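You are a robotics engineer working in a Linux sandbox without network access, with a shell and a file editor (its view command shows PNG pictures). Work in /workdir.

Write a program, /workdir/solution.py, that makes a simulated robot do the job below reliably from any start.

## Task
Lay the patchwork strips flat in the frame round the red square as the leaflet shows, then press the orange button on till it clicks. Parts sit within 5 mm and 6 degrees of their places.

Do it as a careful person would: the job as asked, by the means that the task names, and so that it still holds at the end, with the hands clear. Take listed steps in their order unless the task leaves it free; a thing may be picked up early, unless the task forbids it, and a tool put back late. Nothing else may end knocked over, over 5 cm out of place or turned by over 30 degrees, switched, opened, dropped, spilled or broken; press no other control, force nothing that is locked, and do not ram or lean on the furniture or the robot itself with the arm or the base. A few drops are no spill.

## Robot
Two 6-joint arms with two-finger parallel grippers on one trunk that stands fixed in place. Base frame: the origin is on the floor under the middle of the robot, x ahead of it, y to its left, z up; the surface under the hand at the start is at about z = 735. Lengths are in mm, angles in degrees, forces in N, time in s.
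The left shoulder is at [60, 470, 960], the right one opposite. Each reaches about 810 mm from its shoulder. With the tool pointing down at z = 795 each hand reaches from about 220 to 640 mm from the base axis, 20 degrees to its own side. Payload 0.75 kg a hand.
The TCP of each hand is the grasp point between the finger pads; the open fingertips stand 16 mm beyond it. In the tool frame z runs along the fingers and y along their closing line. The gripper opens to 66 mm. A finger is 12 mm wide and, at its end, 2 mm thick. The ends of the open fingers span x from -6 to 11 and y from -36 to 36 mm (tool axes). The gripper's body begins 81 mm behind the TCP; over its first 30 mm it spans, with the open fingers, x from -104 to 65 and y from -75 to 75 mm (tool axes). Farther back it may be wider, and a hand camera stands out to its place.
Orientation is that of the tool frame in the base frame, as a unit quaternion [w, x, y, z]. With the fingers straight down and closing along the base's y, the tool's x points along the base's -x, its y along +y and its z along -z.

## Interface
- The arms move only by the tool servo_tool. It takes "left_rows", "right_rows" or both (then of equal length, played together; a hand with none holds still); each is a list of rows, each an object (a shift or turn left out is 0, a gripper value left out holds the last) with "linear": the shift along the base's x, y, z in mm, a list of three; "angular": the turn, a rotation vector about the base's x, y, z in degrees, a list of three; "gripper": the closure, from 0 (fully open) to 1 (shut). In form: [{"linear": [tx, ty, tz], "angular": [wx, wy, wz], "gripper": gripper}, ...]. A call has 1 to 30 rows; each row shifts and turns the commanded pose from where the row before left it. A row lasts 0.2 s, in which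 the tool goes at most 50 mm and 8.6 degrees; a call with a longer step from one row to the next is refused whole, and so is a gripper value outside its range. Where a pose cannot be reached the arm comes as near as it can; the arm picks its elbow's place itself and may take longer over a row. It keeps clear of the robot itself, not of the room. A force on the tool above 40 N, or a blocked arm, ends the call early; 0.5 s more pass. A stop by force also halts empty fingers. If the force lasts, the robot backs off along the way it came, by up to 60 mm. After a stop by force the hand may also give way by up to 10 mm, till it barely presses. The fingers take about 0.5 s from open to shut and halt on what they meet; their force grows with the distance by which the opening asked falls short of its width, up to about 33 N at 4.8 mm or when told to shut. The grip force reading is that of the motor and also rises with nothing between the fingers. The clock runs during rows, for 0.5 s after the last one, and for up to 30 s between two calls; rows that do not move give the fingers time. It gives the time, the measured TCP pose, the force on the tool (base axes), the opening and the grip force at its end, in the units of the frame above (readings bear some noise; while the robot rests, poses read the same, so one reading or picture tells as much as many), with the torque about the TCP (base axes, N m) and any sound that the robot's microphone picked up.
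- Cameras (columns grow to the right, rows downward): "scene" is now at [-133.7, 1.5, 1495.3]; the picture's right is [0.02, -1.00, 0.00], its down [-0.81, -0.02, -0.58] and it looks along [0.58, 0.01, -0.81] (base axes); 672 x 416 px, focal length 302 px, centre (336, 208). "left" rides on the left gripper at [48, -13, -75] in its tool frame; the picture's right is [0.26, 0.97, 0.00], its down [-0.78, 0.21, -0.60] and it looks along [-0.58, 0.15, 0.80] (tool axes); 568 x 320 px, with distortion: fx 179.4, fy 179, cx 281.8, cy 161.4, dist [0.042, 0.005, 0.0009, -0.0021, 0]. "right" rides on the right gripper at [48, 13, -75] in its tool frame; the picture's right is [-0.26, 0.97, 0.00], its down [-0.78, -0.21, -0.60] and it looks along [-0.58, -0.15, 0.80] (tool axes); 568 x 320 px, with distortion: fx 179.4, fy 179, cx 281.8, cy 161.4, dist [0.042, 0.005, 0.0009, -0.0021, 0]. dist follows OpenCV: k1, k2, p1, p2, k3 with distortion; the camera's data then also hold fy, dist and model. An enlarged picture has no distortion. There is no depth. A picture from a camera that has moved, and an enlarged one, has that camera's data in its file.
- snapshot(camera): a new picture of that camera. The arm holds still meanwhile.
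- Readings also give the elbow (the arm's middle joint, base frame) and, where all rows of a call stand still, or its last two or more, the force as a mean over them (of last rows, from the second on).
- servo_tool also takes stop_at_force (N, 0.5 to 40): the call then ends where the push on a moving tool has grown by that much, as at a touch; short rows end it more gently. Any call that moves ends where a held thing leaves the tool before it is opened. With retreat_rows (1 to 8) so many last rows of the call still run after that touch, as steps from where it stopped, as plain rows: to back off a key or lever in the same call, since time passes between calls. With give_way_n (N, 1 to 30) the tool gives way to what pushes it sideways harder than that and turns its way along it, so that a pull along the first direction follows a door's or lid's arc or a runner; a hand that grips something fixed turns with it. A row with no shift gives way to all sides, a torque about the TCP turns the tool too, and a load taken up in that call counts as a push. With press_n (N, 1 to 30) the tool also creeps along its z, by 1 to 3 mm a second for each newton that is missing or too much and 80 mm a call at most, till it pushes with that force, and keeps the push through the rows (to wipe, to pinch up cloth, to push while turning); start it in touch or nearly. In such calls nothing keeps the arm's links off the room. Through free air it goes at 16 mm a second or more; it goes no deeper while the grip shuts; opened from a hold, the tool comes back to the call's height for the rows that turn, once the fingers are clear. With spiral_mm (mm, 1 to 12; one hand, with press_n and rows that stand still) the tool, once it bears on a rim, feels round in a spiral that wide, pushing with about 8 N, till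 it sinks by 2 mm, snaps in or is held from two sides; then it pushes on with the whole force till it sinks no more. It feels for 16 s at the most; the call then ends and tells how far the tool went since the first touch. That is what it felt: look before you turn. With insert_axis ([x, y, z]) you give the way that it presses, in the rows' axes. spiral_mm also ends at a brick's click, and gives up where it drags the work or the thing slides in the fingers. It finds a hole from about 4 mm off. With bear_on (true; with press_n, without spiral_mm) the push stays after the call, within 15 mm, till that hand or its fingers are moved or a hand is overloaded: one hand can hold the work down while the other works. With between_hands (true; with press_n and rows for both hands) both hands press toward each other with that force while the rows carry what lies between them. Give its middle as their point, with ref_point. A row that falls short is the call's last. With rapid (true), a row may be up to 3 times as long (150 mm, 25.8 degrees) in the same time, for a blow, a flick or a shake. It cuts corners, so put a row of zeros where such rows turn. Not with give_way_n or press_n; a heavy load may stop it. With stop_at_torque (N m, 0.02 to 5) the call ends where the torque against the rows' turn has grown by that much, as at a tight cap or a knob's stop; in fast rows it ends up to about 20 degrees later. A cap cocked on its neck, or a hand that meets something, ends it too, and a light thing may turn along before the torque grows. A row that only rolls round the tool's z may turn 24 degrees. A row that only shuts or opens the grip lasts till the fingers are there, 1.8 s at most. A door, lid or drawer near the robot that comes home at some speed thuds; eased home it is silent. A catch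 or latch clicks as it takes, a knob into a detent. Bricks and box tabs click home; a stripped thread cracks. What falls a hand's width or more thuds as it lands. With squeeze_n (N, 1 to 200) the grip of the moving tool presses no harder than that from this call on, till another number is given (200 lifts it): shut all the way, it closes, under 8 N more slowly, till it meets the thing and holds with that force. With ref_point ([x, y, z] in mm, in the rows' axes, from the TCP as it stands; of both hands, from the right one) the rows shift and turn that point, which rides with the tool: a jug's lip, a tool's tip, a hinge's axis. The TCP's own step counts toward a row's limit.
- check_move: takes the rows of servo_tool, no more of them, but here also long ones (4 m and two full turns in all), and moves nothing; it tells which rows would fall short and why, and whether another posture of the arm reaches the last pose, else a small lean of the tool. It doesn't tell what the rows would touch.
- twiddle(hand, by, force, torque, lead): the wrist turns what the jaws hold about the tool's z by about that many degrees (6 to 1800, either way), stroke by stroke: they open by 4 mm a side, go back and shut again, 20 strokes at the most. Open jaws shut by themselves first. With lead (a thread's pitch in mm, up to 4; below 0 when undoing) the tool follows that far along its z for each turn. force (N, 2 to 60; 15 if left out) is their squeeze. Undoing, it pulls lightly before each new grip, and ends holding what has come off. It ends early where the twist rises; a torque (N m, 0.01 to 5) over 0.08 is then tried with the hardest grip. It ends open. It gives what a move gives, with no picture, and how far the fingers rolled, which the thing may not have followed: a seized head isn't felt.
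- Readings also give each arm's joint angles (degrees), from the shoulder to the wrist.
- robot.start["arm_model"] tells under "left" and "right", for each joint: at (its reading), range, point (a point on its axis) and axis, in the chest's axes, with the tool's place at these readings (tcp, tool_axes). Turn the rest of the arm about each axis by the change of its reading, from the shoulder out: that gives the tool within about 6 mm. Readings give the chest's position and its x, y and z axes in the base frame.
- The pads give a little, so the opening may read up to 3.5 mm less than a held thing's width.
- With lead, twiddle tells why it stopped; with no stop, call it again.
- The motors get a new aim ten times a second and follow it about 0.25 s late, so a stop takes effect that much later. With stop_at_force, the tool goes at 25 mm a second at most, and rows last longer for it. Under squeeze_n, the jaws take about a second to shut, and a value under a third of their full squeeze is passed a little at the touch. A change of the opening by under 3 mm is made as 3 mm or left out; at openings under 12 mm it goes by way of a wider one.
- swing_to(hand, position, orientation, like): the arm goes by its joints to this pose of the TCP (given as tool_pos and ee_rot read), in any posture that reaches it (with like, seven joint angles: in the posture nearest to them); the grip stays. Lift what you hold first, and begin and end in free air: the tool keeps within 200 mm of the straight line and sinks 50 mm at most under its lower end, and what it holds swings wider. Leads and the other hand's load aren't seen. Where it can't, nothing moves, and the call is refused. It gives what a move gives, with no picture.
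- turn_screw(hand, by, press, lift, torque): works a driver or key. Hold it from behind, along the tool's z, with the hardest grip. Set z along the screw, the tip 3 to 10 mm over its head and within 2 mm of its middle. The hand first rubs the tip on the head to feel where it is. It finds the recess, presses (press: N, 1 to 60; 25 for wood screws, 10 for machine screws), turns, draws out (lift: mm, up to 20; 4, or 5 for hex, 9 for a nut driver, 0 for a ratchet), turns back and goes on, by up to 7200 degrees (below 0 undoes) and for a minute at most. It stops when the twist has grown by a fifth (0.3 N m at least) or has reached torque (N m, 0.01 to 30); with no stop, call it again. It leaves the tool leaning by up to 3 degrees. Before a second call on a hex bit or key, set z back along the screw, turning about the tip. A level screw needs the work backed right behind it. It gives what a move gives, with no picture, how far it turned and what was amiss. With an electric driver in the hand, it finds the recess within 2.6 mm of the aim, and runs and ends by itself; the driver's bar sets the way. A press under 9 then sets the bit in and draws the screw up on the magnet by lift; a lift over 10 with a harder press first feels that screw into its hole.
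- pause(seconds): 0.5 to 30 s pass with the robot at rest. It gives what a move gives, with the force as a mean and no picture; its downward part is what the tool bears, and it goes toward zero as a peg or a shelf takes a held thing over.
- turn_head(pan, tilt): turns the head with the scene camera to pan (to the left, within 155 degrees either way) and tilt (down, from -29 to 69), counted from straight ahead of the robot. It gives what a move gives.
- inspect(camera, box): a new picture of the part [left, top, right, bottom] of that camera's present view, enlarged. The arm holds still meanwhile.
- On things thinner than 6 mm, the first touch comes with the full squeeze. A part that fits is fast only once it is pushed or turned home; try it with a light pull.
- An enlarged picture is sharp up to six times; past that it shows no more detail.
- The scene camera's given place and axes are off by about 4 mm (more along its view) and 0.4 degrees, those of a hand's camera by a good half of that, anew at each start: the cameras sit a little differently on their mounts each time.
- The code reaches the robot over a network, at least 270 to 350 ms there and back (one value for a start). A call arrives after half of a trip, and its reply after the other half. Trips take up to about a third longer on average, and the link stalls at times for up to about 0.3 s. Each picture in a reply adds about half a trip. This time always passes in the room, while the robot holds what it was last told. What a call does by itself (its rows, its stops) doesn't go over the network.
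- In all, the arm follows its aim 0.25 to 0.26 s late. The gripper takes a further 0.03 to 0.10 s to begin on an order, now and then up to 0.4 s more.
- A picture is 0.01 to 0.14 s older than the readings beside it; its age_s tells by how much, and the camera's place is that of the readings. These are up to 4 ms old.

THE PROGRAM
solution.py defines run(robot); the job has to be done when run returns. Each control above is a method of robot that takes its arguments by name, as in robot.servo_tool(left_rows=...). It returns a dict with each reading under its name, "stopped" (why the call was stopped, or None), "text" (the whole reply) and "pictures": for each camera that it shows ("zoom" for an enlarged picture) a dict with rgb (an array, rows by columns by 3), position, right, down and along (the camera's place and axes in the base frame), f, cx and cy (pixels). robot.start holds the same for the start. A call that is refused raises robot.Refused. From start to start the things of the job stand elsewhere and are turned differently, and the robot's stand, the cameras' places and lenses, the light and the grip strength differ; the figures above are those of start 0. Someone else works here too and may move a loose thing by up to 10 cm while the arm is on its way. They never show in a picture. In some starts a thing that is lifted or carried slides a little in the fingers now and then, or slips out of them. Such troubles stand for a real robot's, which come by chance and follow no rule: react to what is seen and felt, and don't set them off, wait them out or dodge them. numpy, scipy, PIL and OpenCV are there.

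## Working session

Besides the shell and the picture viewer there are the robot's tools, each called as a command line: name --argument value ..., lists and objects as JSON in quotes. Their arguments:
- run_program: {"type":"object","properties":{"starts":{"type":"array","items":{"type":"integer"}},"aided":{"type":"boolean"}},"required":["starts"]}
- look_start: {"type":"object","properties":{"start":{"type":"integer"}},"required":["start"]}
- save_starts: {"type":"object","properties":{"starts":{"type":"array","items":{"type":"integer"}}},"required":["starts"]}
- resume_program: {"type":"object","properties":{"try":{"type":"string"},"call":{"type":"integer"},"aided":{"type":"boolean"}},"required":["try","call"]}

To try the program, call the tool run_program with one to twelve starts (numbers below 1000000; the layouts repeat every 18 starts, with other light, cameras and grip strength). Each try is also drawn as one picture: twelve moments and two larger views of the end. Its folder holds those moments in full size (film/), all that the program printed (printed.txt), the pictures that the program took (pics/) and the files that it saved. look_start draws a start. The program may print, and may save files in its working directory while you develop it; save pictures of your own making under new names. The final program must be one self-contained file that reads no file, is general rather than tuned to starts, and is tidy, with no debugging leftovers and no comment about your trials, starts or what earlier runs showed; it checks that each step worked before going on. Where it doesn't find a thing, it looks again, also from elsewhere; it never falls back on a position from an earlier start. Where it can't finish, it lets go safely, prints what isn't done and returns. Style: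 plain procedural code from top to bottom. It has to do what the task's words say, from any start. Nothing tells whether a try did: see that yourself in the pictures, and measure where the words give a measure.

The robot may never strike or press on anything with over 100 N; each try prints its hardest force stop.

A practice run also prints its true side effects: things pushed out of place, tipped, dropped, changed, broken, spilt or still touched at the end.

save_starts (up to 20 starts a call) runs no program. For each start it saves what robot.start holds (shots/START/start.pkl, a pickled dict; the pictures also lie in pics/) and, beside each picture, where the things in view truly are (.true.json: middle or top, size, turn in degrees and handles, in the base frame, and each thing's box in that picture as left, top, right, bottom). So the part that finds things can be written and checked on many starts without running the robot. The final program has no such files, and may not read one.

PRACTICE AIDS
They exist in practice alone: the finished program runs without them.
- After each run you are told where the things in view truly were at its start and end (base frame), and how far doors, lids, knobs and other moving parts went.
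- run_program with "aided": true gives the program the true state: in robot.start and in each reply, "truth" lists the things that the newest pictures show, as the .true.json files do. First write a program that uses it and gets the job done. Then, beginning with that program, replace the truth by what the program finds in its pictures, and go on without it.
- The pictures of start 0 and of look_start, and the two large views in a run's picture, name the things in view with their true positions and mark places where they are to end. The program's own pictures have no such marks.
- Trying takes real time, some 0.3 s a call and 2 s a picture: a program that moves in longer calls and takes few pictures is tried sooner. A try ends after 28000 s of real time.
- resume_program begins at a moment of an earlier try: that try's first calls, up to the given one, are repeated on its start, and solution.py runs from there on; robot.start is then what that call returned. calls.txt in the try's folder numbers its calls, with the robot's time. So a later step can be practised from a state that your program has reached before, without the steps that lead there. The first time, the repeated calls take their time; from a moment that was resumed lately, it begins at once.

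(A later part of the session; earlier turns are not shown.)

run_program --starts '[1000,1001,1002,1003,1004,1005,1006,1007,1008,1009,1010,1011]' --aided false

```text
start 1000: the program ran to its end; ended at 1778 s after 893 calls; force stops 0; side effects: none; picture: runs/043_start1000/film.png
truly, at the start (base frame, mm): patchwork frame middle [507.0, -49.0, 755.0], turned -90.0 degrees; red centre square middle [318.0, -136.0, 749.0], turned 17.0 degrees; yellow patchwork strip middle [393.0, 199.0, 749.0], turned 59.0 degrees; pink patchwork strip middle [575.0, -430.0, 749.0], turned -149.0 degrees; teal patchwork strip middle [431.0, 376.0, 749.0], turned 78.0 degrees; blue patchwork strip middle [660.0, 206.0, 748.0], turned -171.0 degrees; cream patchwork strip middle [324.0, -386.0, 749.0], turned -155.0 degrees; yellow patchwork strip middle [330.0, 331.0, 749.0], turned 141.0 degrees; green patchwork strip middle [467.0, -507.0, 745.0], turned 175.0 degrees; purple patchwork strip middle [510.0, -259.0, 749.0], turned -88.0 degrees; pink patchwork strip middle [329.0, 181.0, 749.0], turned -67.0 degrees; white patchwork strip middle [351.0, -228.0, 749.0], turned 32.0 degrees; blue patchwork strip middle [661.0, 272.0, 748.0], turned -9.0 degrees; teal patchwork strip middle [543.0, 181.0, 749.0], turned -90.0 degrees; yellow patchwork strip middle [430.0, -373.0, 749.0], turned -89.0 degrees; cream patchwork strip middle [484.0, 265.0, 749.0], turned -89.0 degrees
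truly, at the end (base frame, mm): patchwork frame middle [501.0, -46.0, 755.0], turned -91.0 degrees; red centre square middle [500.0, -46.0, 756.0], turned 179.0 degrees; yellow patchwork strip middle [530.0, -46.0, 756.0], turned 89.0 degrees; pink patchwork strip middle [508.0, -76.0, 756.0], turned -1.0 degrees; teal patchwork strip middle [469.0, -55.0, 756.0], turned 89.0 degrees; blue patchwork strip middle [499.0, -16.0, 756.0], turned -1.0 degrees; cream patchwork strip middle [549.0, -47.0, 756.0], turned 89.0 degrees; yellow patchwork strip middle [509.0, -96.0, 756.0], turned 179.0 degrees; green patchwork strip middle [449.0, -55.0, 756.0], turned -91.0 degrees; purple patchwork strip middle [500.0, 4.0, 756.0], turned -1.0 degrees; pink patchwork strip middle [569.0, -48.0, 756.0], turned 89.0 degrees; white patchwork strip middle [509.0, -116.0, 756.0], turned 179.0 degrees; blue patchwork strip middle [430.0, -55.0, 756.0], turned -91.0 degrees; teal patchwork strip middle [501.0, 24.0, 756.0], turned -1.0 degrees; yellow patchwork strip middle [589.0, -48.0, 756.0], turned 89.0 degrees; cream patchwork strip middle [509.0, -136.0, 756.0], turned -1.0 degrees
Looking again: the orange button lies otherwise than it seemed
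Looking again: the green 100 mm strip lies otherwise than it seemed
Done: the strips lie in the frame and the button has clicked on.

start 1001: the program ran to its end; ended at 1797 s after 924 calls; force stops 0; side effects: none; picture: runs/043_start1001/film.png
truly, at the start (base frame, mm): patchwork frame middle [565.0, -120.0, 755.0], turned -89.0 degrees; red centre square middle [410.0, -235.0, 749.0], turned 9.0 degrees; yellow patchwork strip middle [522.0, 135.0, 749.0], turned -54.0 degrees; pink patchwork strip middle [480.0, -291.0, 749.0], turned 139.0 degrees; teal patchwork strip middle [611.0, 269.0, 749.0], turned 130.0 degrees; blue patchwork strip middle [646.0, 63.0, 749.0], turned 114.0 degrees; cream patchwork strip middle [625.0, -505.0, 749.0], turned 107.0 degrees; yellow patchwork strip middle [350.0, 167.0, 749.0], turned -82.0 degrees; green patchwork strip middle [365.0, -450.0, 749.0], turned 96.0 degrees; purple patchwork strip middle [571.0, -330.0, 749.0], turned -87.0 degrees; pink patchwork strip middle [412.0, 71.0, 749.0], turned -90.0 degrees; white patchwork strip middle [416.0, -343.0, 749.0], turned -89.0 degrees; blue patchwork strip middle [687.0, 219.0, 749.0], turned 110.0 degrees; teal patchwork strip middle [598.0, 110.0, 749.0], turned -89.0 degrees; yellow patchwork strip middle [493.0, -446.0, 749.0], turned -88.0 degrees; cream patchwork strip middle [575.0, 348.0, 743.0], turned 177.0 degrees
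truly, at the end (base frame, mm): patchwork frame middle [559.0, -108.0, 755.0], turned -88.0 degrees; red centre square middle [558.0, -108.0, 756.0], turned 2.0 degrees; yellow patchwork strip middle [588.0, -107.0, 756.0], turned -88.0 degrees; pink patchwork strip middle [568.0, -138.0, 756.0], turned -178.0 degrees; teal patchwork strip middle [528.0, -119.0, 756.0], turned 92.0 degrees; blue patchwork strip middle [556.0, -78.0, 756.0], turned -178.0 degrees; cream patchwork strip middle [608.0, -107.0, 756.0], turned -88.0 degrees; yellow patchwork strip middle [569.0, -158.0, 756.0], turned -178.0 degrees; green patchwork strip middle [508.0, -120.0, 756.0], turned 92.0 degrees; purple patchwork strip middle [556.0, -58.0, 756.0], turned -178.0 degrees; pink patchwork strip middle [627.0, -106.0, 756.0], turned -88.0 degrees; white patchwork strip middle [570.0, -178.0, 756.0], turned 2.0 degrees; blue patchwork strip middle [488.0, -120.0, 756.0], turned 92.0 degrees; teal patchwork strip middle [556.0, -38.0, 756.0], turned 2.0 degrees; yellow patchwork strip middle [647.0, -105.0, 756.0], turned 92.0 degrees; cream patchwork strip middle [571.0, -198.0, 756.0], turned 2.0 degrees
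Looking again: the yellow 100 mm strip lies otherwise than it seemed
Looking again: the cream 180 mm strip lies otherwise than it seemed
Done: the strips lie in the frame and the button has clicked on.

start 1002: the program ran to its end; ended at 1901 s after 955 calls; force stops 0; side effects: none; picture: runs/043_start1002/film.png
truly, at the start (base frame, mm): patchwork frame middle [510.0, -10.0, 755.0], turned -90.0 degrees; red centre square middle [343.0, -70.0, 749.0], turned -78.0 degrees; yellow patchwork strip middle [346.0, 118.0, 749.0], turned -1.0 degrees; pink patchwork strip middle [426.0, -160.0, 749.0], turned 5.0 degrees; teal patchwork strip middle [538.0, 435.0, 748.0], turned -159.0 degrees; blue patchwork strip middle [608.0, 180.0, 749.0], turned -88.0 degrees; cream patchwork strip middle [304.0, -346.0, 749.0], turned -116.0 degrees; yellow patchwork strip middle [348.0, 387.0, 749.0], turned -169.0 degrees; green patchwork strip middle [511.0, -410.0, 749.0], turned 179.0 degrees; purple patchwork strip middle [482.0, -200.0, 749.0], turned 3.0 degrees; pink patchwork strip middle [351.0, 238.0, 749.0], turned -95.0 degrees; white patchwork strip middle [358.0, -230.0, 749.0], turned -90.0 degrees; blue patchwork strip middle [633.0, 315.0, 749.0], turned 102.0 degrees; teal patchwork strip middle [546.0, 220.0, 749.0], turned -90.0 degrees; yellow patchwork strip middle [434.0, -334.0, 749.0], turned -89.0 degrees; cream patchwork strip middle [486.0, 304.0, 749.0], turned -89.0 degrees
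truly, at the end (base frame, mm): patchwork frame middle [504.0, -65.0, 755.0], turned -91.0 degrees; red centre square middle [504.0, -65.0, 756.0], turned 89.0 degrees; yellow patchwork strip middle [534.0, -65.0, 756.0], turned 89.0 degrees; pink patchwork strip middle [512.0, -95.0, 756.0], turned 179.0 degrees; teal patchwork strip middle [473.0, -74.0, 756.0], turned -91.0 degrees; blue patchwork strip middle [503.0, -35.0, 756.0], turned -1.0 degrees; cream patchwork strip middle [553.0, -66.0, 756.0], turned 89.0 degrees; yellow patchwork strip middle [512.0, -115.0, 756.0], turned -1.0 degrees; green patchwork strip middle [453.0, -74.0, 756.0], turned -91.0 degrees; purple patchwork strip middle [504.0, -15.0, 756.0], turned 179.0 degrees; pink patchwork strip middle [573.0, -67.0, 756.0], turned -91.0 degrees; white patchwork strip middle [512.0, -135.0, 756.0], turned -1.0 degrees; blue patchwork strip middle [433.0, -74.0, 756.0], turned 89.0 degrees; teal patchwork strip middle [505.0, 5.0, 756.0], turned -1.0 degrees; yellow patchwork strip middle [593.0, -67.0, 756.0], turned 89.0 degrees; cream patchwork strip middle [512.0, -156.0, 756.0], turned -1.0 degrees
Looking again: the table does not look as it did
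Done: the strips lie in the frame and the button has clicked on.

start 1003: the program ran to its end; ended at 1643 s after 829 calls; force stops 0; side effects: none; picture: runs/043_start1003/film.png
truly, at the start (base frame, mm): patchwork frame middle [515.0, -20.0, 755.0], turned -90.0 degrees; red centre square middle [347.0, -58.0, 749.0], turned 68.0 degrees; yellow patchwork strip middle [555.0, 369.0, 749.0], turned -33.0 degrees; pink patchwork strip middle [459.0, -168.0, 749.0], turned -4.0 degrees; teal patchwork strip middle [415.0, 418.0, 749.0], turned -143.0 degrees; blue patchwork strip middle [616.0, 233.0, 749.0], turned 139.0 degrees; cream patchwork strip middle [424.0, -443.0, 749.0], turned -52.0 degrees; yellow patchwork strip middle [345.0, 319.0, 749.0], turned -144.0 degrees; green patchwork strip middle [315.0, -377.0, 749.0], turned -71.0 degrees; purple patchwork strip middle [519.0, -230.0, 749.0], turned -87.0 degrees; pink patchwork strip middle [364.0, 136.0, 749.0], turned 87.0 degrees; white patchwork strip middle [345.0, -207.0, 749.0], turned 93.0 degrees; blue patchwork strip middle [656.0, 336.0, 749.0], turned 41.0 degrees; teal patchwork strip middle [549.0, 210.0, 749.0], turned -90.0 degrees; yellow patchwork strip middle [448.0, -299.0, 749.0], turned 100.0 degrees; cream patchwork strip middle [490.0, 294.0, 749.0], turned -89.0 degrees
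truly, at the end (base frame, mm): patchwork frame middle [507.0, -11.0, 755.0], turned -89.0 degrees; red centre square middle [506.0, -11.0, 756.0], turned -89.0 degrees; yellow patchwork strip middle [536.0, -10.0, 756.0], turned -89.0 degrees; pink patchwork strip middle [515.0, -41.0, 756.0], turned 1.0 degrees; teal patchwork strip middle [475.0, -21.0, 756.0], turned -89.0 degrees; blue patchwork strip middle [505.0, 19.0, 756.0], turned -179.0 degrees; cream patchwork strip middle [556.0, -11.0, 756.0], turned -89.0 degrees; yellow patchwork strip middle [516.0, -61.0, 756.0], turned -179.0 degrees; green patchwork strip middle [456.0, -22.0, 756.0], turned 91.0 degrees; purple patchwork strip middle [505.0, 39.0, 756.0], turned -179.0 degrees; pink patchwork strip middle [575.0, -11.0, 756.0], turned 91.0 degrees; white patchwork strip middle [517.0, -81.0, 756.0], turned -179.0 degrees; blue patchwork strip middle [436.0, -22.0, 756.0], turned -89.0 degrees; teal patchwork strip middle [505.0, 59.0, 756.0], turned 1.0 degrees; yellow patchwork strip middle [596.0, -10.0, 756.0], turned -89.0 degrees; cream patchwork strip middle [518.0, -101.0, 756.0], turned 1.0 degrees
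Looking again: the teal 60 mm strip lies otherwise than it seemed
Looking again: the blue 140 mm strip lies otherwise than it seemed
Done: the strips lie in the frame and the button has clicked on.

start 1004: the program ran to its end; ended at 1579 s after 790 calls; force stops 0; side effects: none; picture: runs/043_start1004/film.png
truly, at the start (base frame, mm): patchwork frame middle [510.0, -10.0, 755.0], turned -90.0 degrees; red centre square middle [333.0, -24.0, 749.0], turned -175.0 degrees; yellow patchwork strip middle [473.0, 176.0, 749.0], turned -48.0 degrees; pink patchwork strip middle [558.0, -425.0, 749.0], turned 79.0 degrees; teal patchwork strip middle [563.0, 424.0, 749.0], turned -101.0 degrees; blue patchwork strip middle [611.0, 165.0, 749.0], turned -59.0 degrees; cream patchwork strip middle [304.0, -214.0, 749.0], turned -80.0 degrees; yellow patchwork strip middle [445.0, 438.0, 748.0], turned -81.0 degrees; green patchwork strip middle [353.0, -462.0, 747.0], turned 27.0 degrees; purple patchwork strip middle [499.0, -197.0, 749.0], turned -63.0 degrees; pink patchwork strip middle [329.0, 220.0, 749.0], turned 85.0 degrees; white patchwork strip middle [358.0, -230.0, 749.0], turned -90.0 degrees; blue patchwork strip middle [612.0, 324.0, 749.0], turned -90.0 degrees; teal patchwork strip middle [546.0, 220.0, 749.0], turned -90.0 degrees; yellow patchwork strip middle [432.0, -372.0, 749.0], turned -176.0 degrees; cream patchwork strip middle [487.0, 304.0, 749.0], turned -89.0 degrees
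truly, at the end (base frame, mm): patchwork frame middle [502.0, 0.0, 755.0], turned -89.0 degrees; red centre square middle [502.0, 0.0, 756.0], turned 91.0 degrees; yellow patchwork strip middle [532.0, 0.0, 756.0], turned -89.0 degrees; pink patchwork strip middle [511.0, -30.0, 756.0], turned -179.0 degrees; teal patchwork strip middle [471.0, -10.0, 756.0], turned -89.0 degrees; blue patchwork strip middle [500.0, 30.0, 756.0], turned 1.0 degrees; cream patchwork strip middle [551.0, 1.0, 756.0], turned 91.0 degrees; yellow patchwork strip middle [512.0, -50.0, 756.0], turned 1.0 degrees; green patchwork strip middle [451.0, -11.0, 756.0], turned -89.0 degrees; purple patchwork strip middle [500.0, 50.0, 756.0], turned -179.0 degrees; pink patchwork strip middle [571.0, 1.0, 756.0], turned 91.0 degrees; white patchwork strip middle [512.0, -70.0, 756.0], turned 1.0 degrees; blue patchwork strip middle [432.0, -11.0, 756.0], turned -89.0 degrees; teal patchwork strip middle [500.0, 70.0, 756.0], turned 1.0 degrees; yellow patchwork strip middle [591.0, 2.0, 756.0], turned 91.0 degrees; cream patchwork strip middle [513.0, -90.0, 756.0], turned -179.0 degrees
Done: the strips lie in the frame and the button has clicked on.

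start 1005: the program ran to its end; ended at 1808 s after 912 calls; force stops 0; side effects: none; picture: runs/043_start1005/film.png
truly, at the start (base frame, mm): patchwork frame middle [510.0, -10.0, 755.0], turned -90.0 degrees; red centre square middle [304.0, -107.0, 749.0], turned 35.0 degrees; yellow patchwork strip middle [335.0, 48.0, 749.0], turned 2.0 degrees; pink patchwork strip middle [435.0, -190.0, 749.0], turned -90.0 degrees; teal patchwork strip middle [423.0, 409.0, 749.0], turned 121.0 degrees; blue patchwork strip middle [608.0, 180.0, 749.0], turned -88.0 degrees; cream patchwork strip middle [320.0, -400.0, 749.0], turned -63.0 degrees; yellow patchwork strip middle [296.0, 295.0, 749.0], turned 99.0 degrees; green patchwork strip middle [512.0, -400.0, 749.0], turned 18.0 degrees; purple patchwork strip middle [513.0, -220.0, 749.0], turned -88.0 degrees; pink patchwork strip middle [342.0, 150.0, 749.0], turned -66.0 degrees; white patchwork strip middle [342.0, -286.0, 749.0], turned 132.0 degrees; blue patchwork strip middle [648.0, 306.0, 749.0], turned 111.0 degrees; teal patchwork strip middle [546.0, 220.0, 749.0], turned -90.0 degrees; yellow patchwork strip middle [430.0, -468.0, 743.0], turned 1.0 degrees; cream patchwork strip middle [487.0, 304.0, 749.0], turned -89.0 degrees
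truly, at the end (base frame, mm): patchwork frame middle [501.0, -3.0, 755.0], turned -91.0 degrees; red centre square middle [501.0, -3.0, 756.0], turned -91.0 degrees; yellow patchwork strip middle [531.0, -3.0, 756.0], turned 89.0 degrees; pink patchwork strip middle [509.0, -33.0, 756.0], turned -1.0 degrees; teal patchwork strip middle [470.0, -12.0, 756.0], turned -91.0 degrees; blue patchwork strip middle [500.0, 27.0, 756.0], turned -1.0 degrees; cream patchwork strip middle [550.0, -4.0, 756.0], turned 89.0 degrees; yellow patchwork strip middle [509.0, -53.0, 756.0], turned -1.0 degrees; green patchwork strip middle [450.0, -12.0, 756.0], turned -91.0 degrees; purple patchwork strip middle [501.0, 47.0, 756.0], turned 179.0 degrees; pink patchwork strip middle [570.0, -5.0, 756.0], turned -91.0 degrees; white patchwork strip middle [509.0, -73.0, 756.0], turned 179.0 degrees; blue patchwork strip middle [430.0, -12.0, 756.0], turned 89.0 degrees; teal patchwork strip middle [501.0, 67.0, 756.0], turned -1.0 degrees; yellow patchwork strip middle [590.0, -4.0, 756.0], turned -91.0 degrees; cream patchwork strip middle [510.0, -93.0, 756.0], turned 179.0 degrees
Looking again: the yellow 100 mm strip lies otherwise than it seemed
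Looking again: the green 100 mm strip is not where it should be
Done: the strips lie in the frame and the button has clicked on.

start 1006: the program ran to its end; ended at 1559 s after 788 calls; force stops 0; side effects: none; picture: runs/043_start1006/film.png
truly, at the start (base frame, mm): patchwork frame middle [510.0, -10.0, 755.0], turned -90.0 degrees; red centre square middle [305.0, -21.0, 749.0], turned 164.0 degrees; yellow patchwork strip middle [443.0, 171.0, 749.0], turned 82.0 degrees; pink patchwork strip middle [408.0, -192.0, 749.0], turned -78.0 degrees; teal patchwork strip middle [545.0, 384.0, 749.0], turned 44.0 degrees; blue patchwork strip middle [639.0, 167.0, 749.0], turned -53.0 degrees; cream patchwork strip middle [358.0, -416.0, 749.0], turned -92.0 degrees; yellow patchwork strip middle [343.0, 364.0, 749.0], turned 110.0 degrees; green patchwork strip middle [456.0, -464.0, 747.0], turned -34.0 degrees; purple patchwork strip middle [475.0, -301.0, 749.0], turned 93.0 degrees; pink patchwork strip middle [352.0, 200.0, 749.0], turned -90.0 degrees; white patchwork strip middle [340.0, -190.0, 749.0], turned -64.0 degrees; blue patchwork strip middle [624.0, 298.0, 749.0], turned 112.0 degrees; teal patchwork strip middle [546.0, 220.0, 749.0], turned -90.0 degrees; yellow patchwork strip middle [434.0, -334.0, 749.0], turned -89.0 degrees; cream patchwork strip middle [487.0, 304.0, 749.0], turned -89.0 degrees
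truly, at the end (base frame, mm): patchwork frame middle [504.0, -12.0, 755.0], turned -89.0 degrees; red centre square middle [504.0, -11.0, 756.0], turned 1.0 degrees; yellow patchwork strip middle [534.0, -11.0, 756.0], turned 91.0 degrees; pink patchwork strip middle [513.0, -41.0, 756.0], turned 1.0 degrees; teal patchwork strip middle [473.0, -22.0, 756.0], turned -89.0 degrees; blue patchwork strip middle [502.0, 18.0, 756.0], turned 1.0 degrees; cream patchwork strip middle [553.0, -11.0, 756.0], turned 91.0 degrees; yellow patchwork strip middle [514.0, -61.0, 756.0], turned 1.0 degrees; green patchwork strip middle [453.0, -23.0, 756.0], turned 91.0 degrees; purple patchwork strip middle [502.0, 38.0, 756.0], turned -179.0 degrees; pink patchwork strip middle [573.0, -11.0, 756.0], turned 91.0 degrees; white patchwork strip middle [514.0, -82.0, 756.0], turned 1.0 degrees; blue patchwork strip middle [434.0, -23.0, 756.0], turned 91.0 degrees; teal patchwork strip middle [503.0, 58.0, 756.0], turned 1.0 degrees; yellow patchwork strip middle [593.0, -11.0, 756.0], turned 91.0 degrees; cream patchwork strip middle [515.0, -102.0, 756.0], turned 1.0 degrees
Looking again: the frame is not where it was
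Done: the strips lie in the frame and the button has clicked on.

start 1007: the program ran to its end; ended at 1700 s after 834 calls; force stops 0; side effects: none; picture: runs/043_start1007/film.png
truly, at the start (base frame, mm): patchwork frame middle [510.0, -10.0, 755.0], turned -90.0 degrees; red centre square middle [407.0, -189.0, 749.0], turned -91.0 degrees; yellow patchwork strip middle [334.0, 369.0, 749.0], turned 54.0 degrees; pink patchwork strip middle [280.0, -148.0, 745.0], turned -89.0 degrees; teal patchwork strip middle [548.0, 364.0, 749.0], turned -92.0 degrees; blue patchwork strip middle [654.0, 222.0, 749.0], turned -97.0 degrees; cream patchwork strip middle [607.0, -409.0, 749.0], turned 72.0 degrees; yellow patchwork strip middle [441.0, 448.0, 743.0], turned -178.0 degrees; green patchwork strip middle [385.0, -361.0, 749.0], turned -85.0 degrees; purple patchwork strip middle [513.0, -220.0, 749.0], turned -88.0 degrees; pink patchwork strip middle [325.0, 263.0, 749.0], turned -93.0 degrees; white patchwork strip middle [316.0, -293.0, 749.0], turned -88.0 degrees; blue patchwork strip middle [612.0, 324.0, 749.0], turned -90.0 degrees; teal patchwork strip middle [546.0, 220.0, 749.0], turned -90.0 degrees; yellow patchwork strip middle [434.0, -334.0, 749.0], turned -89.0 degrees; cream patchwork strip middle [487.0, 304.0, 749.0], turned -89.0 degrees
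truly, at the end (base frame, mm): patchwork frame middle [507.0, 0.0, 755.0], turned -89.0 degrees; red centre square middle [507.0, 0.0, 756.0], turned -179.0 degrees; yellow patchwork strip middle [536.0, 1.0, 756.0], turned 91.0 degrees; pink patchwork strip middle [516.0, -29.0, 756.0], turned 1.0 degrees; teal patchwork strip middle [476.0, -9.0, 756.0], turned -89.0 degrees; blue patchwork strip middle [505.0, 31.0, 756.0], turned -179.0 degrees; cream patchwork strip middle [556.0, 2.0, 756.0], turned 91.0 degrees; yellow patchwork strip middle [517.0, -49.0, 756.0], turned 1.0 degrees; green patchwork strip middle [456.0, -10.0, 756.0], turned 91.0 degrees; purple patchwork strip middle [505.0, 51.0, 756.0], turned -179.0 degrees; pink patchwork strip middle [576.0, 2.0, 756.0], turned -89.0 degrees; white patchwork strip middle [517.0, -69.0, 756.0], turned 1.0 degrees; blue patchwork strip middle [436.0, -11.0, 756.0], turned -89.0 degrees; teal patchwork strip middle [505.0, 71.0, 756.0], turned 1.0 degrees; yellow patchwork strip middle [596.0, 2.0, 756.0], turned 91.0 degrees; cream patchwork strip middle [518.0, -90.0, 756.0], turned 1.0 degrees
Looking again: the pink 60 mm strip lies otherwise than it seemed
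Looking again: the blue 80 mm strip lies otherwise than it seemed
Done: the strips lie in the frame and the button has clicked on.

start 1008: the program ran to its end; ended at 1708 s after 871 calls; force stops 0; side effects: none; picture: runs/043_start1008/film.png
truly, at the start (base frame, mm): patchwork frame middle [510.0, -10.0, 755.0], turned -90.0 degrees; red centre square middle [357.0, -85.0, 749.0], turned 89.0 degrees; yellow patchwork strip middle [349.0, -11.0, 749.0], turned -87.0 degrees; pink patchwork strip middle [303.0, -164.0, 749.0], turned 90.0 degrees; teal patchwork strip middle [623.0, 420.0, 749.0], turned -1.0 degrees; blue patchwork strip middle [658.0, 303.0, 749.0], turned 104.0 degrees; cream patchwork strip middle [312.0, -267.0, 749.0], turned -88.0 degrees; yellow patchwork strip middle [557.0, 375.0, 749.0], turned 99.0 degrees; green patchwork strip middle [508.0, -446.0, 749.0], turned 122.0 degrees; purple patchwork strip middle [513.0, -220.0, 749.0], turned -88.0 degrees; pink patchwork strip middle [430.0, 431.0, 749.0], turned -93.0 degrees; white patchwork strip middle [358.0, -230.0, 749.0], turned -90.0 degrees; blue patchwork strip middle [612.0, 324.0, 749.0], turned -90.0 degrees; teal patchwork strip middle [546.0, 220.0, 749.0], turned -90.0 degrees; yellow patchwork strip middle [425.0, -420.0, 749.0], turned 80.0 degrees; cream patchwork strip middle [487.0, 304.0, 749.0], turned -89.0 degrees
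truly, at the end (base frame, mm): patchwork frame middle [509.0, 1.0, 755.0], turned -90.0 degrees; red centre square middle [509.0, 1.0, 756.0], turned 0.0 degrees; yellow patchwork strip middle [538.0, 0.0, 756.0], turned -90.0 degrees; pink patchwork strip middle [517.0, -29.0, 756.0], turned 180.0 degrees; teal patchwork strip middle [477.0, -10.0, 756.0], turned -90.0 degrees; blue patchwork strip middle [507.0, 31.0, 756.0], turned -180.0 degrees; cream patchwork strip middle [558.0, 0.0, 756.0], turned 90.0 degrees; yellow patchwork strip middle [517.0, -50.0, 756.0], turned -180.0 degrees; green patchwork strip middle [458.0, -10.0, 756.0], turned -90.0 degrees; purple patchwork strip middle [508.0, 50.0, 756.0], turned -180.0 degrees; pink patchwork strip middle [577.0, 0.0, 756.0], turned -90.0 degrees; white patchwork strip middle [518.0, -69.0, 756.0], turned 0.0 degrees; blue patchwork strip middle [438.0, -10.0, 756.0], turned -90.0 degrees; teal patchwork strip middle [508.0, 70.0, 756.0], turned 0.0 degrees; yellow patchwork strip middle [598.0, 1.0, 756.0], turned -90.0 degrees; cream patchwork strip middle [518.0, -89.0, 756.0], turned -180.0 degrees
Looking again: the red square is not where it should be
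Looking again: the purple 180 mm strip lies otherwise than it seemed
Done: the strips lie in the frame and the button has clicked on.

start 1009: the program ran to its end; ended at 1812 s after 895 calls; force stops 0; side effects: none; picture: runs/043_start1009/film.png
truly, at the start (base frame, mm): patchwork frame middle [510.0, -10.0, 755.0], turned -90.0 degrees; red centre square middle [321.0, -67.0, 749.0], turned -159.0 degrees; yellow patchwork strip middle [339.0, 205.0, 749.0], turned 16.0 degrees; pink patchwork strip middle [459.0, -171.0, 749.0], turned 125.0 degrees; teal patchwork strip middle [548.0, 364.0, 749.0], turned -92.0 degrees; blue patchwork strip middle [622.0, 167.0, 749.0], turned -153.0 degrees; cream patchwork strip middle [320.0, -342.0, 749.0], turned 159.0 degrees; yellow patchwork strip middle [380.0, 432.0, 749.0], turned -97.0 degrees; green patchwork strip middle [442.0, -386.0, 749.0], turned 104.0 degrees; purple patchwork strip middle [513.0, -220.0, 749.0], turned -88.0 degrees; pink patchwork strip middle [362.0, 298.0, 749.0], turned 97.0 degrees; white patchwork strip middle [324.0, -181.0, 749.0], turned 62.0 degrees; blue patchwork strip middle [589.0, 318.0, 749.0], turned -94.0 degrees; teal patchwork strip middle [663.0, 360.0, 748.0], turned 104.0 degrees; yellow patchwork strip middle [370.0, -466.0, 748.0], turned 106.0 degrees; cream patchwork strip middle [486.0, 304.0, 749.0], turned -89.0 degrees
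truly, at the end (base frame, mm): patchwork frame middle [506.0, -2.0, 755.0], turned -90.0 degrees; red centre square middle [506.0, -2.0, 756.0], turned 90.0 degrees; yellow patchwork strip middle [536.0, -3.0, 756.0], turned 90.0 degrees; pink patchwork strip middle [515.0, -33.0, 756.0], turned -180.0 degrees; teal patchwork strip middle [475.0, -13.0, 756.0], turned -90.0 degrees; blue patchwork strip middle [505.0, 27.0, 756.0], turned -180.0 degrees; cream patchwork strip middle [555.0, -3.0, 756.0], turned 90.0 degrees; yellow patchwork strip middle [515.0, -53.0, 756.0], turned 180.0 degrees; green patchwork strip middle [455.0, -13.0, 756.0], turned -90.0 degrees; purple patchwork strip middle [505.0, 47.0, 756.0], turned -180.0 degrees; pink patchwork strip middle [575.0, -3.0, 756.0], turned -90.0 degrees; white patchwork strip middle [515.0, -73.0, 756.0], turned -180.0 degrees; blue patchwork strip middle [436.0, -13.0, 756.0], turned -90.0 degrees; teal patchwork strip middle [505.0, 67.0, 756.0], turned -180.0 degrees; yellow patchwork strip middle [595.0, -3.0, 756.0], turned 90.0 degrees; cream patchwork strip middle [516.0, -92.0, 756.0], turned 0.0 degrees
Done: the strips lie in the frame and the button has clicked on.

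start 1010: the program ran to its end; ended at 1730 s after 904 calls; force stops 0; side effects: none; picture: runs/043_start1010/film.png
truly, at the start (base frame, mm): patchwork frame middle [510.0, -10.0, 755.0], turned -90.0 degrees; red centre square middle [343.0, -70.0, 749.0], turned -78.0 degrees; yellow patchwork strip middle [303.0, -6.0, 749.0], turned -168.0 degrees; pink patchwork strip middle [308.0, -146.0, 749.0], turned -118.0 degrees; teal patchwork strip middle [548.0, 364.0, 749.0], turned -92.0 degrees; blue patchwork strip middle [623.0, 157.0, 749.0], turned 54.0 degrees; cream patchwork strip middle [337.0, -414.0, 749.0], turned -82.0 degrees; yellow patchwork strip middle [377.0, 413.0, 749.0], turned -137.0 degrees; green patchwork strip middle [518.0, -364.0, 749.0], turned -93.0 degrees; purple patchwork strip middle [513.0, -220.0, 749.0], turned -88.0 degrees; pink patchwork strip middle [325.0, 165.0, 749.0], turned -86.0 degrees; white patchwork strip middle [358.0, -275.0, 749.0], turned -74.0 degrees; blue patchwork strip middle [638.0, 341.0, 749.0], turned -113.0 degrees; teal patchwork strip middle [546.0, 220.0, 749.0], turned -90.0 degrees; yellow patchwork strip middle [434.0, -334.0, 749.0], turned -89.0 degrees; cream patchwork strip middle [487.0, 304.0, 749.0], turned -89.0 degrees
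truly, at the end (base frame, mm): patchwork frame middle [501.0, -64.0, 755.0], turned -92.0 degrees; red centre square middle [501.0, -64.0, 756.0], turned 177.0 degrees; yellow patchwork strip middle [530.0, -65.0, 756.0], turned -92.0 degrees; pink patchwork strip middle [508.0, -94.0, 756.0], turned -2.0 degrees; teal patchwork strip middle [469.0, -73.0, 756.0], turned -92.0 degrees; blue patchwork strip middle [501.0, -34.0, 756.0], turned -2.0 degrees; cream patchwork strip middle [550.0, -66.0, 756.0], turned 88.0 degrees; yellow patchwork strip middle [508.0, -114.0, 756.0], turned -2.0 degrees; green patchwork strip middle [449.0, -72.0, 756.0], turned -92.0 degrees; purple patchwork strip middle [502.0, -14.0, 756.0], turned -2.0 degrees; pink patchwork strip middle [569.0, -67.0, 756.0], turned -92.0 degrees; white patchwork strip middle [507.0, -134.0, 756.0], turned -3.0 degrees; blue patchwork strip middle [430.0, -71.0, 756.0], turned 88.0 degrees; teal patchwork strip middle [503.0, 6.0, 756.0], turned -2.0 degrees; yellow patchwork strip middle [590.0, -68.0, 756.0], turned 88.0 degrees; cream patchwork strip middle [507.0, -155.0, 756.0], turned -2.0 degrees
Looking again: the frame is not where it was
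Done: the strips lie in the frame and the button has clicked on.

start 1011: the program ran to its end; ended at 1795 s after 911 calls; force stops 0; side effects: none; picture: runs/043_start1011/film.png
truly, at the start (base frame, mm): patchwork frame middle [510.0, -10.0, 755.0], turned -90.0 degrees; red centre square middle [343.0, -70.0, 749.0], turned -78.0 degrees; yellow patchwork strip middle [420.0, 203.0, 749.0], turned 0.0 degrees; pink patchwork strip middle [501.0, -317.0, 749.0], turned 164.0 degrees; teal patchwork strip middle [301.0, 387.0, 749.0], turned -104.0 degrees; blue patchwork strip middle [620.0, 155.0, 749.0], turned -135.0 degrees; cream patchwork strip middle [337.0, -471.0, 747.0], turned 63.0 degrees; yellow patchwork strip middle [440.0, 440.0, 748.0], turned -102.0 degrees; green patchwork strip middle [397.0, -412.0, 749.0], turned 93.0 degrees; purple patchwork strip middle [495.0, -203.0, 749.0], turned -93.0 degrees; pink patchwork strip middle [344.0, 149.0, 749.0], turned 102.0 degrees; white patchwork strip middle [341.0, -206.0, 749.0], turned -58.0 degrees; blue patchwork strip middle [612.0, 324.0, 749.0], turned -90.0 degrees; teal patchwork strip middle [546.0, 220.0, 749.0], turned -90.0 degrees; yellow patchwork strip middle [359.0, -322.0, 749.0], turned -180.0 degrees; cream patchwork strip middle [486.0, 304.0, 749.0], turned -89.0 degrees
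truly, at the end (base frame, mm): patchwork frame middle [508.0, -1.0, 755.0], turned -90.0 degrees; red centre square middle [507.0, -1.0, 756.0], turned 180.0 degrees; yellow patchwork strip middle [537.0, -2.0, 756.0], turned 90.0 degrees; pink patchwork strip middle [516.0, -31.0, 756.0], turned 180.0 degrees; teal patchwork strip middle [476.0, -11.0, 756.0], turned 90.0 degrees; blue patchwork strip middle [507.0, 29.0, 756.0], turned 0.0 degrees; cream patchwork strip middle [557.0, -2.0, 756.0], turned -90.0 degrees; yellow patchwork strip middle [516.0, -51.0, 756.0], turned -1.0 degrees; green patchwork strip middle [457.0, -11.0, 756.0], turned -90.0 degrees; purple patchwork strip middle [507.0, 48.0, 756.0], turned 180.0 degrees; pink patchwork strip middle [576.0, -2.0, 756.0], turned -90.0 degrees; white patchwork strip middle [516.0, -71.0, 756.0], turned -1.0 degrees; blue patchwork strip middle [437.0, -11.0, 756.0], turned -90.0 degrees; teal patchwork strip middle [507.0, 68.0, 756.0], turned 0.0 degrees; yellow patchwork strip middle [597.0, -2.0, 756.0], turned 90.0 degrees; cream patchwork strip middle [517.0, -91.0, 756.0], turned 180.0 degrees
Done: the strips lie in the frame and the button has clicked on.
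```

```bash
cd /workdir && cat ends.py; python3 ends.py 043; ls runs/043_start1000 runs/043_start1000/film; ls runs/043_start1000/pics | sort -n | tail -8
```

```text
import sys,glob,cv2,numpy as np
ims=[]
for r in sorted(glob.glob(f'runs/{sys.argv[1]}_*'),key=lambda r:int(r.split('start')[1])):
    f=sorted(glob.glob(r+'/pics/*zoom.png'),key=lambda f:int(f.split('/')[-1].split('_')[0]))[-1]
    im=cv2.imread(f)[40:390,110:560]; im=(255*(im/255)**.8).astype(np.uint8)
    cv2.putText(im,r.split('start')[1],(4,22),0,.7,(0,255,255),2); ims.append(im)
while len(ims)%4: ims.append(0*ims[0])
cv2.imwrite('pics/m.png',np.vstack([np.hstack(ims[i:i+4]) for i in range(0,len(ims),4)]))
runs/043_start1000:
calls.txt
film
film.png
pics
printed.txt
solution.py

runs/043_start1000/film:
00_0s.png
01_57s.png
02_100s.png
03_180s.png
04_261s.png
05_419s.png
06_582s.png
07_859s.png
08_1014s.png
09_1253s.png
10_1465s.png
11_1778s.png
946_zoom.json
946_zoom.png
952_zoom.json
952_zoom.png
953_zoom.json
953_zoom.png
954_zoom.json
954_zoom.png
```

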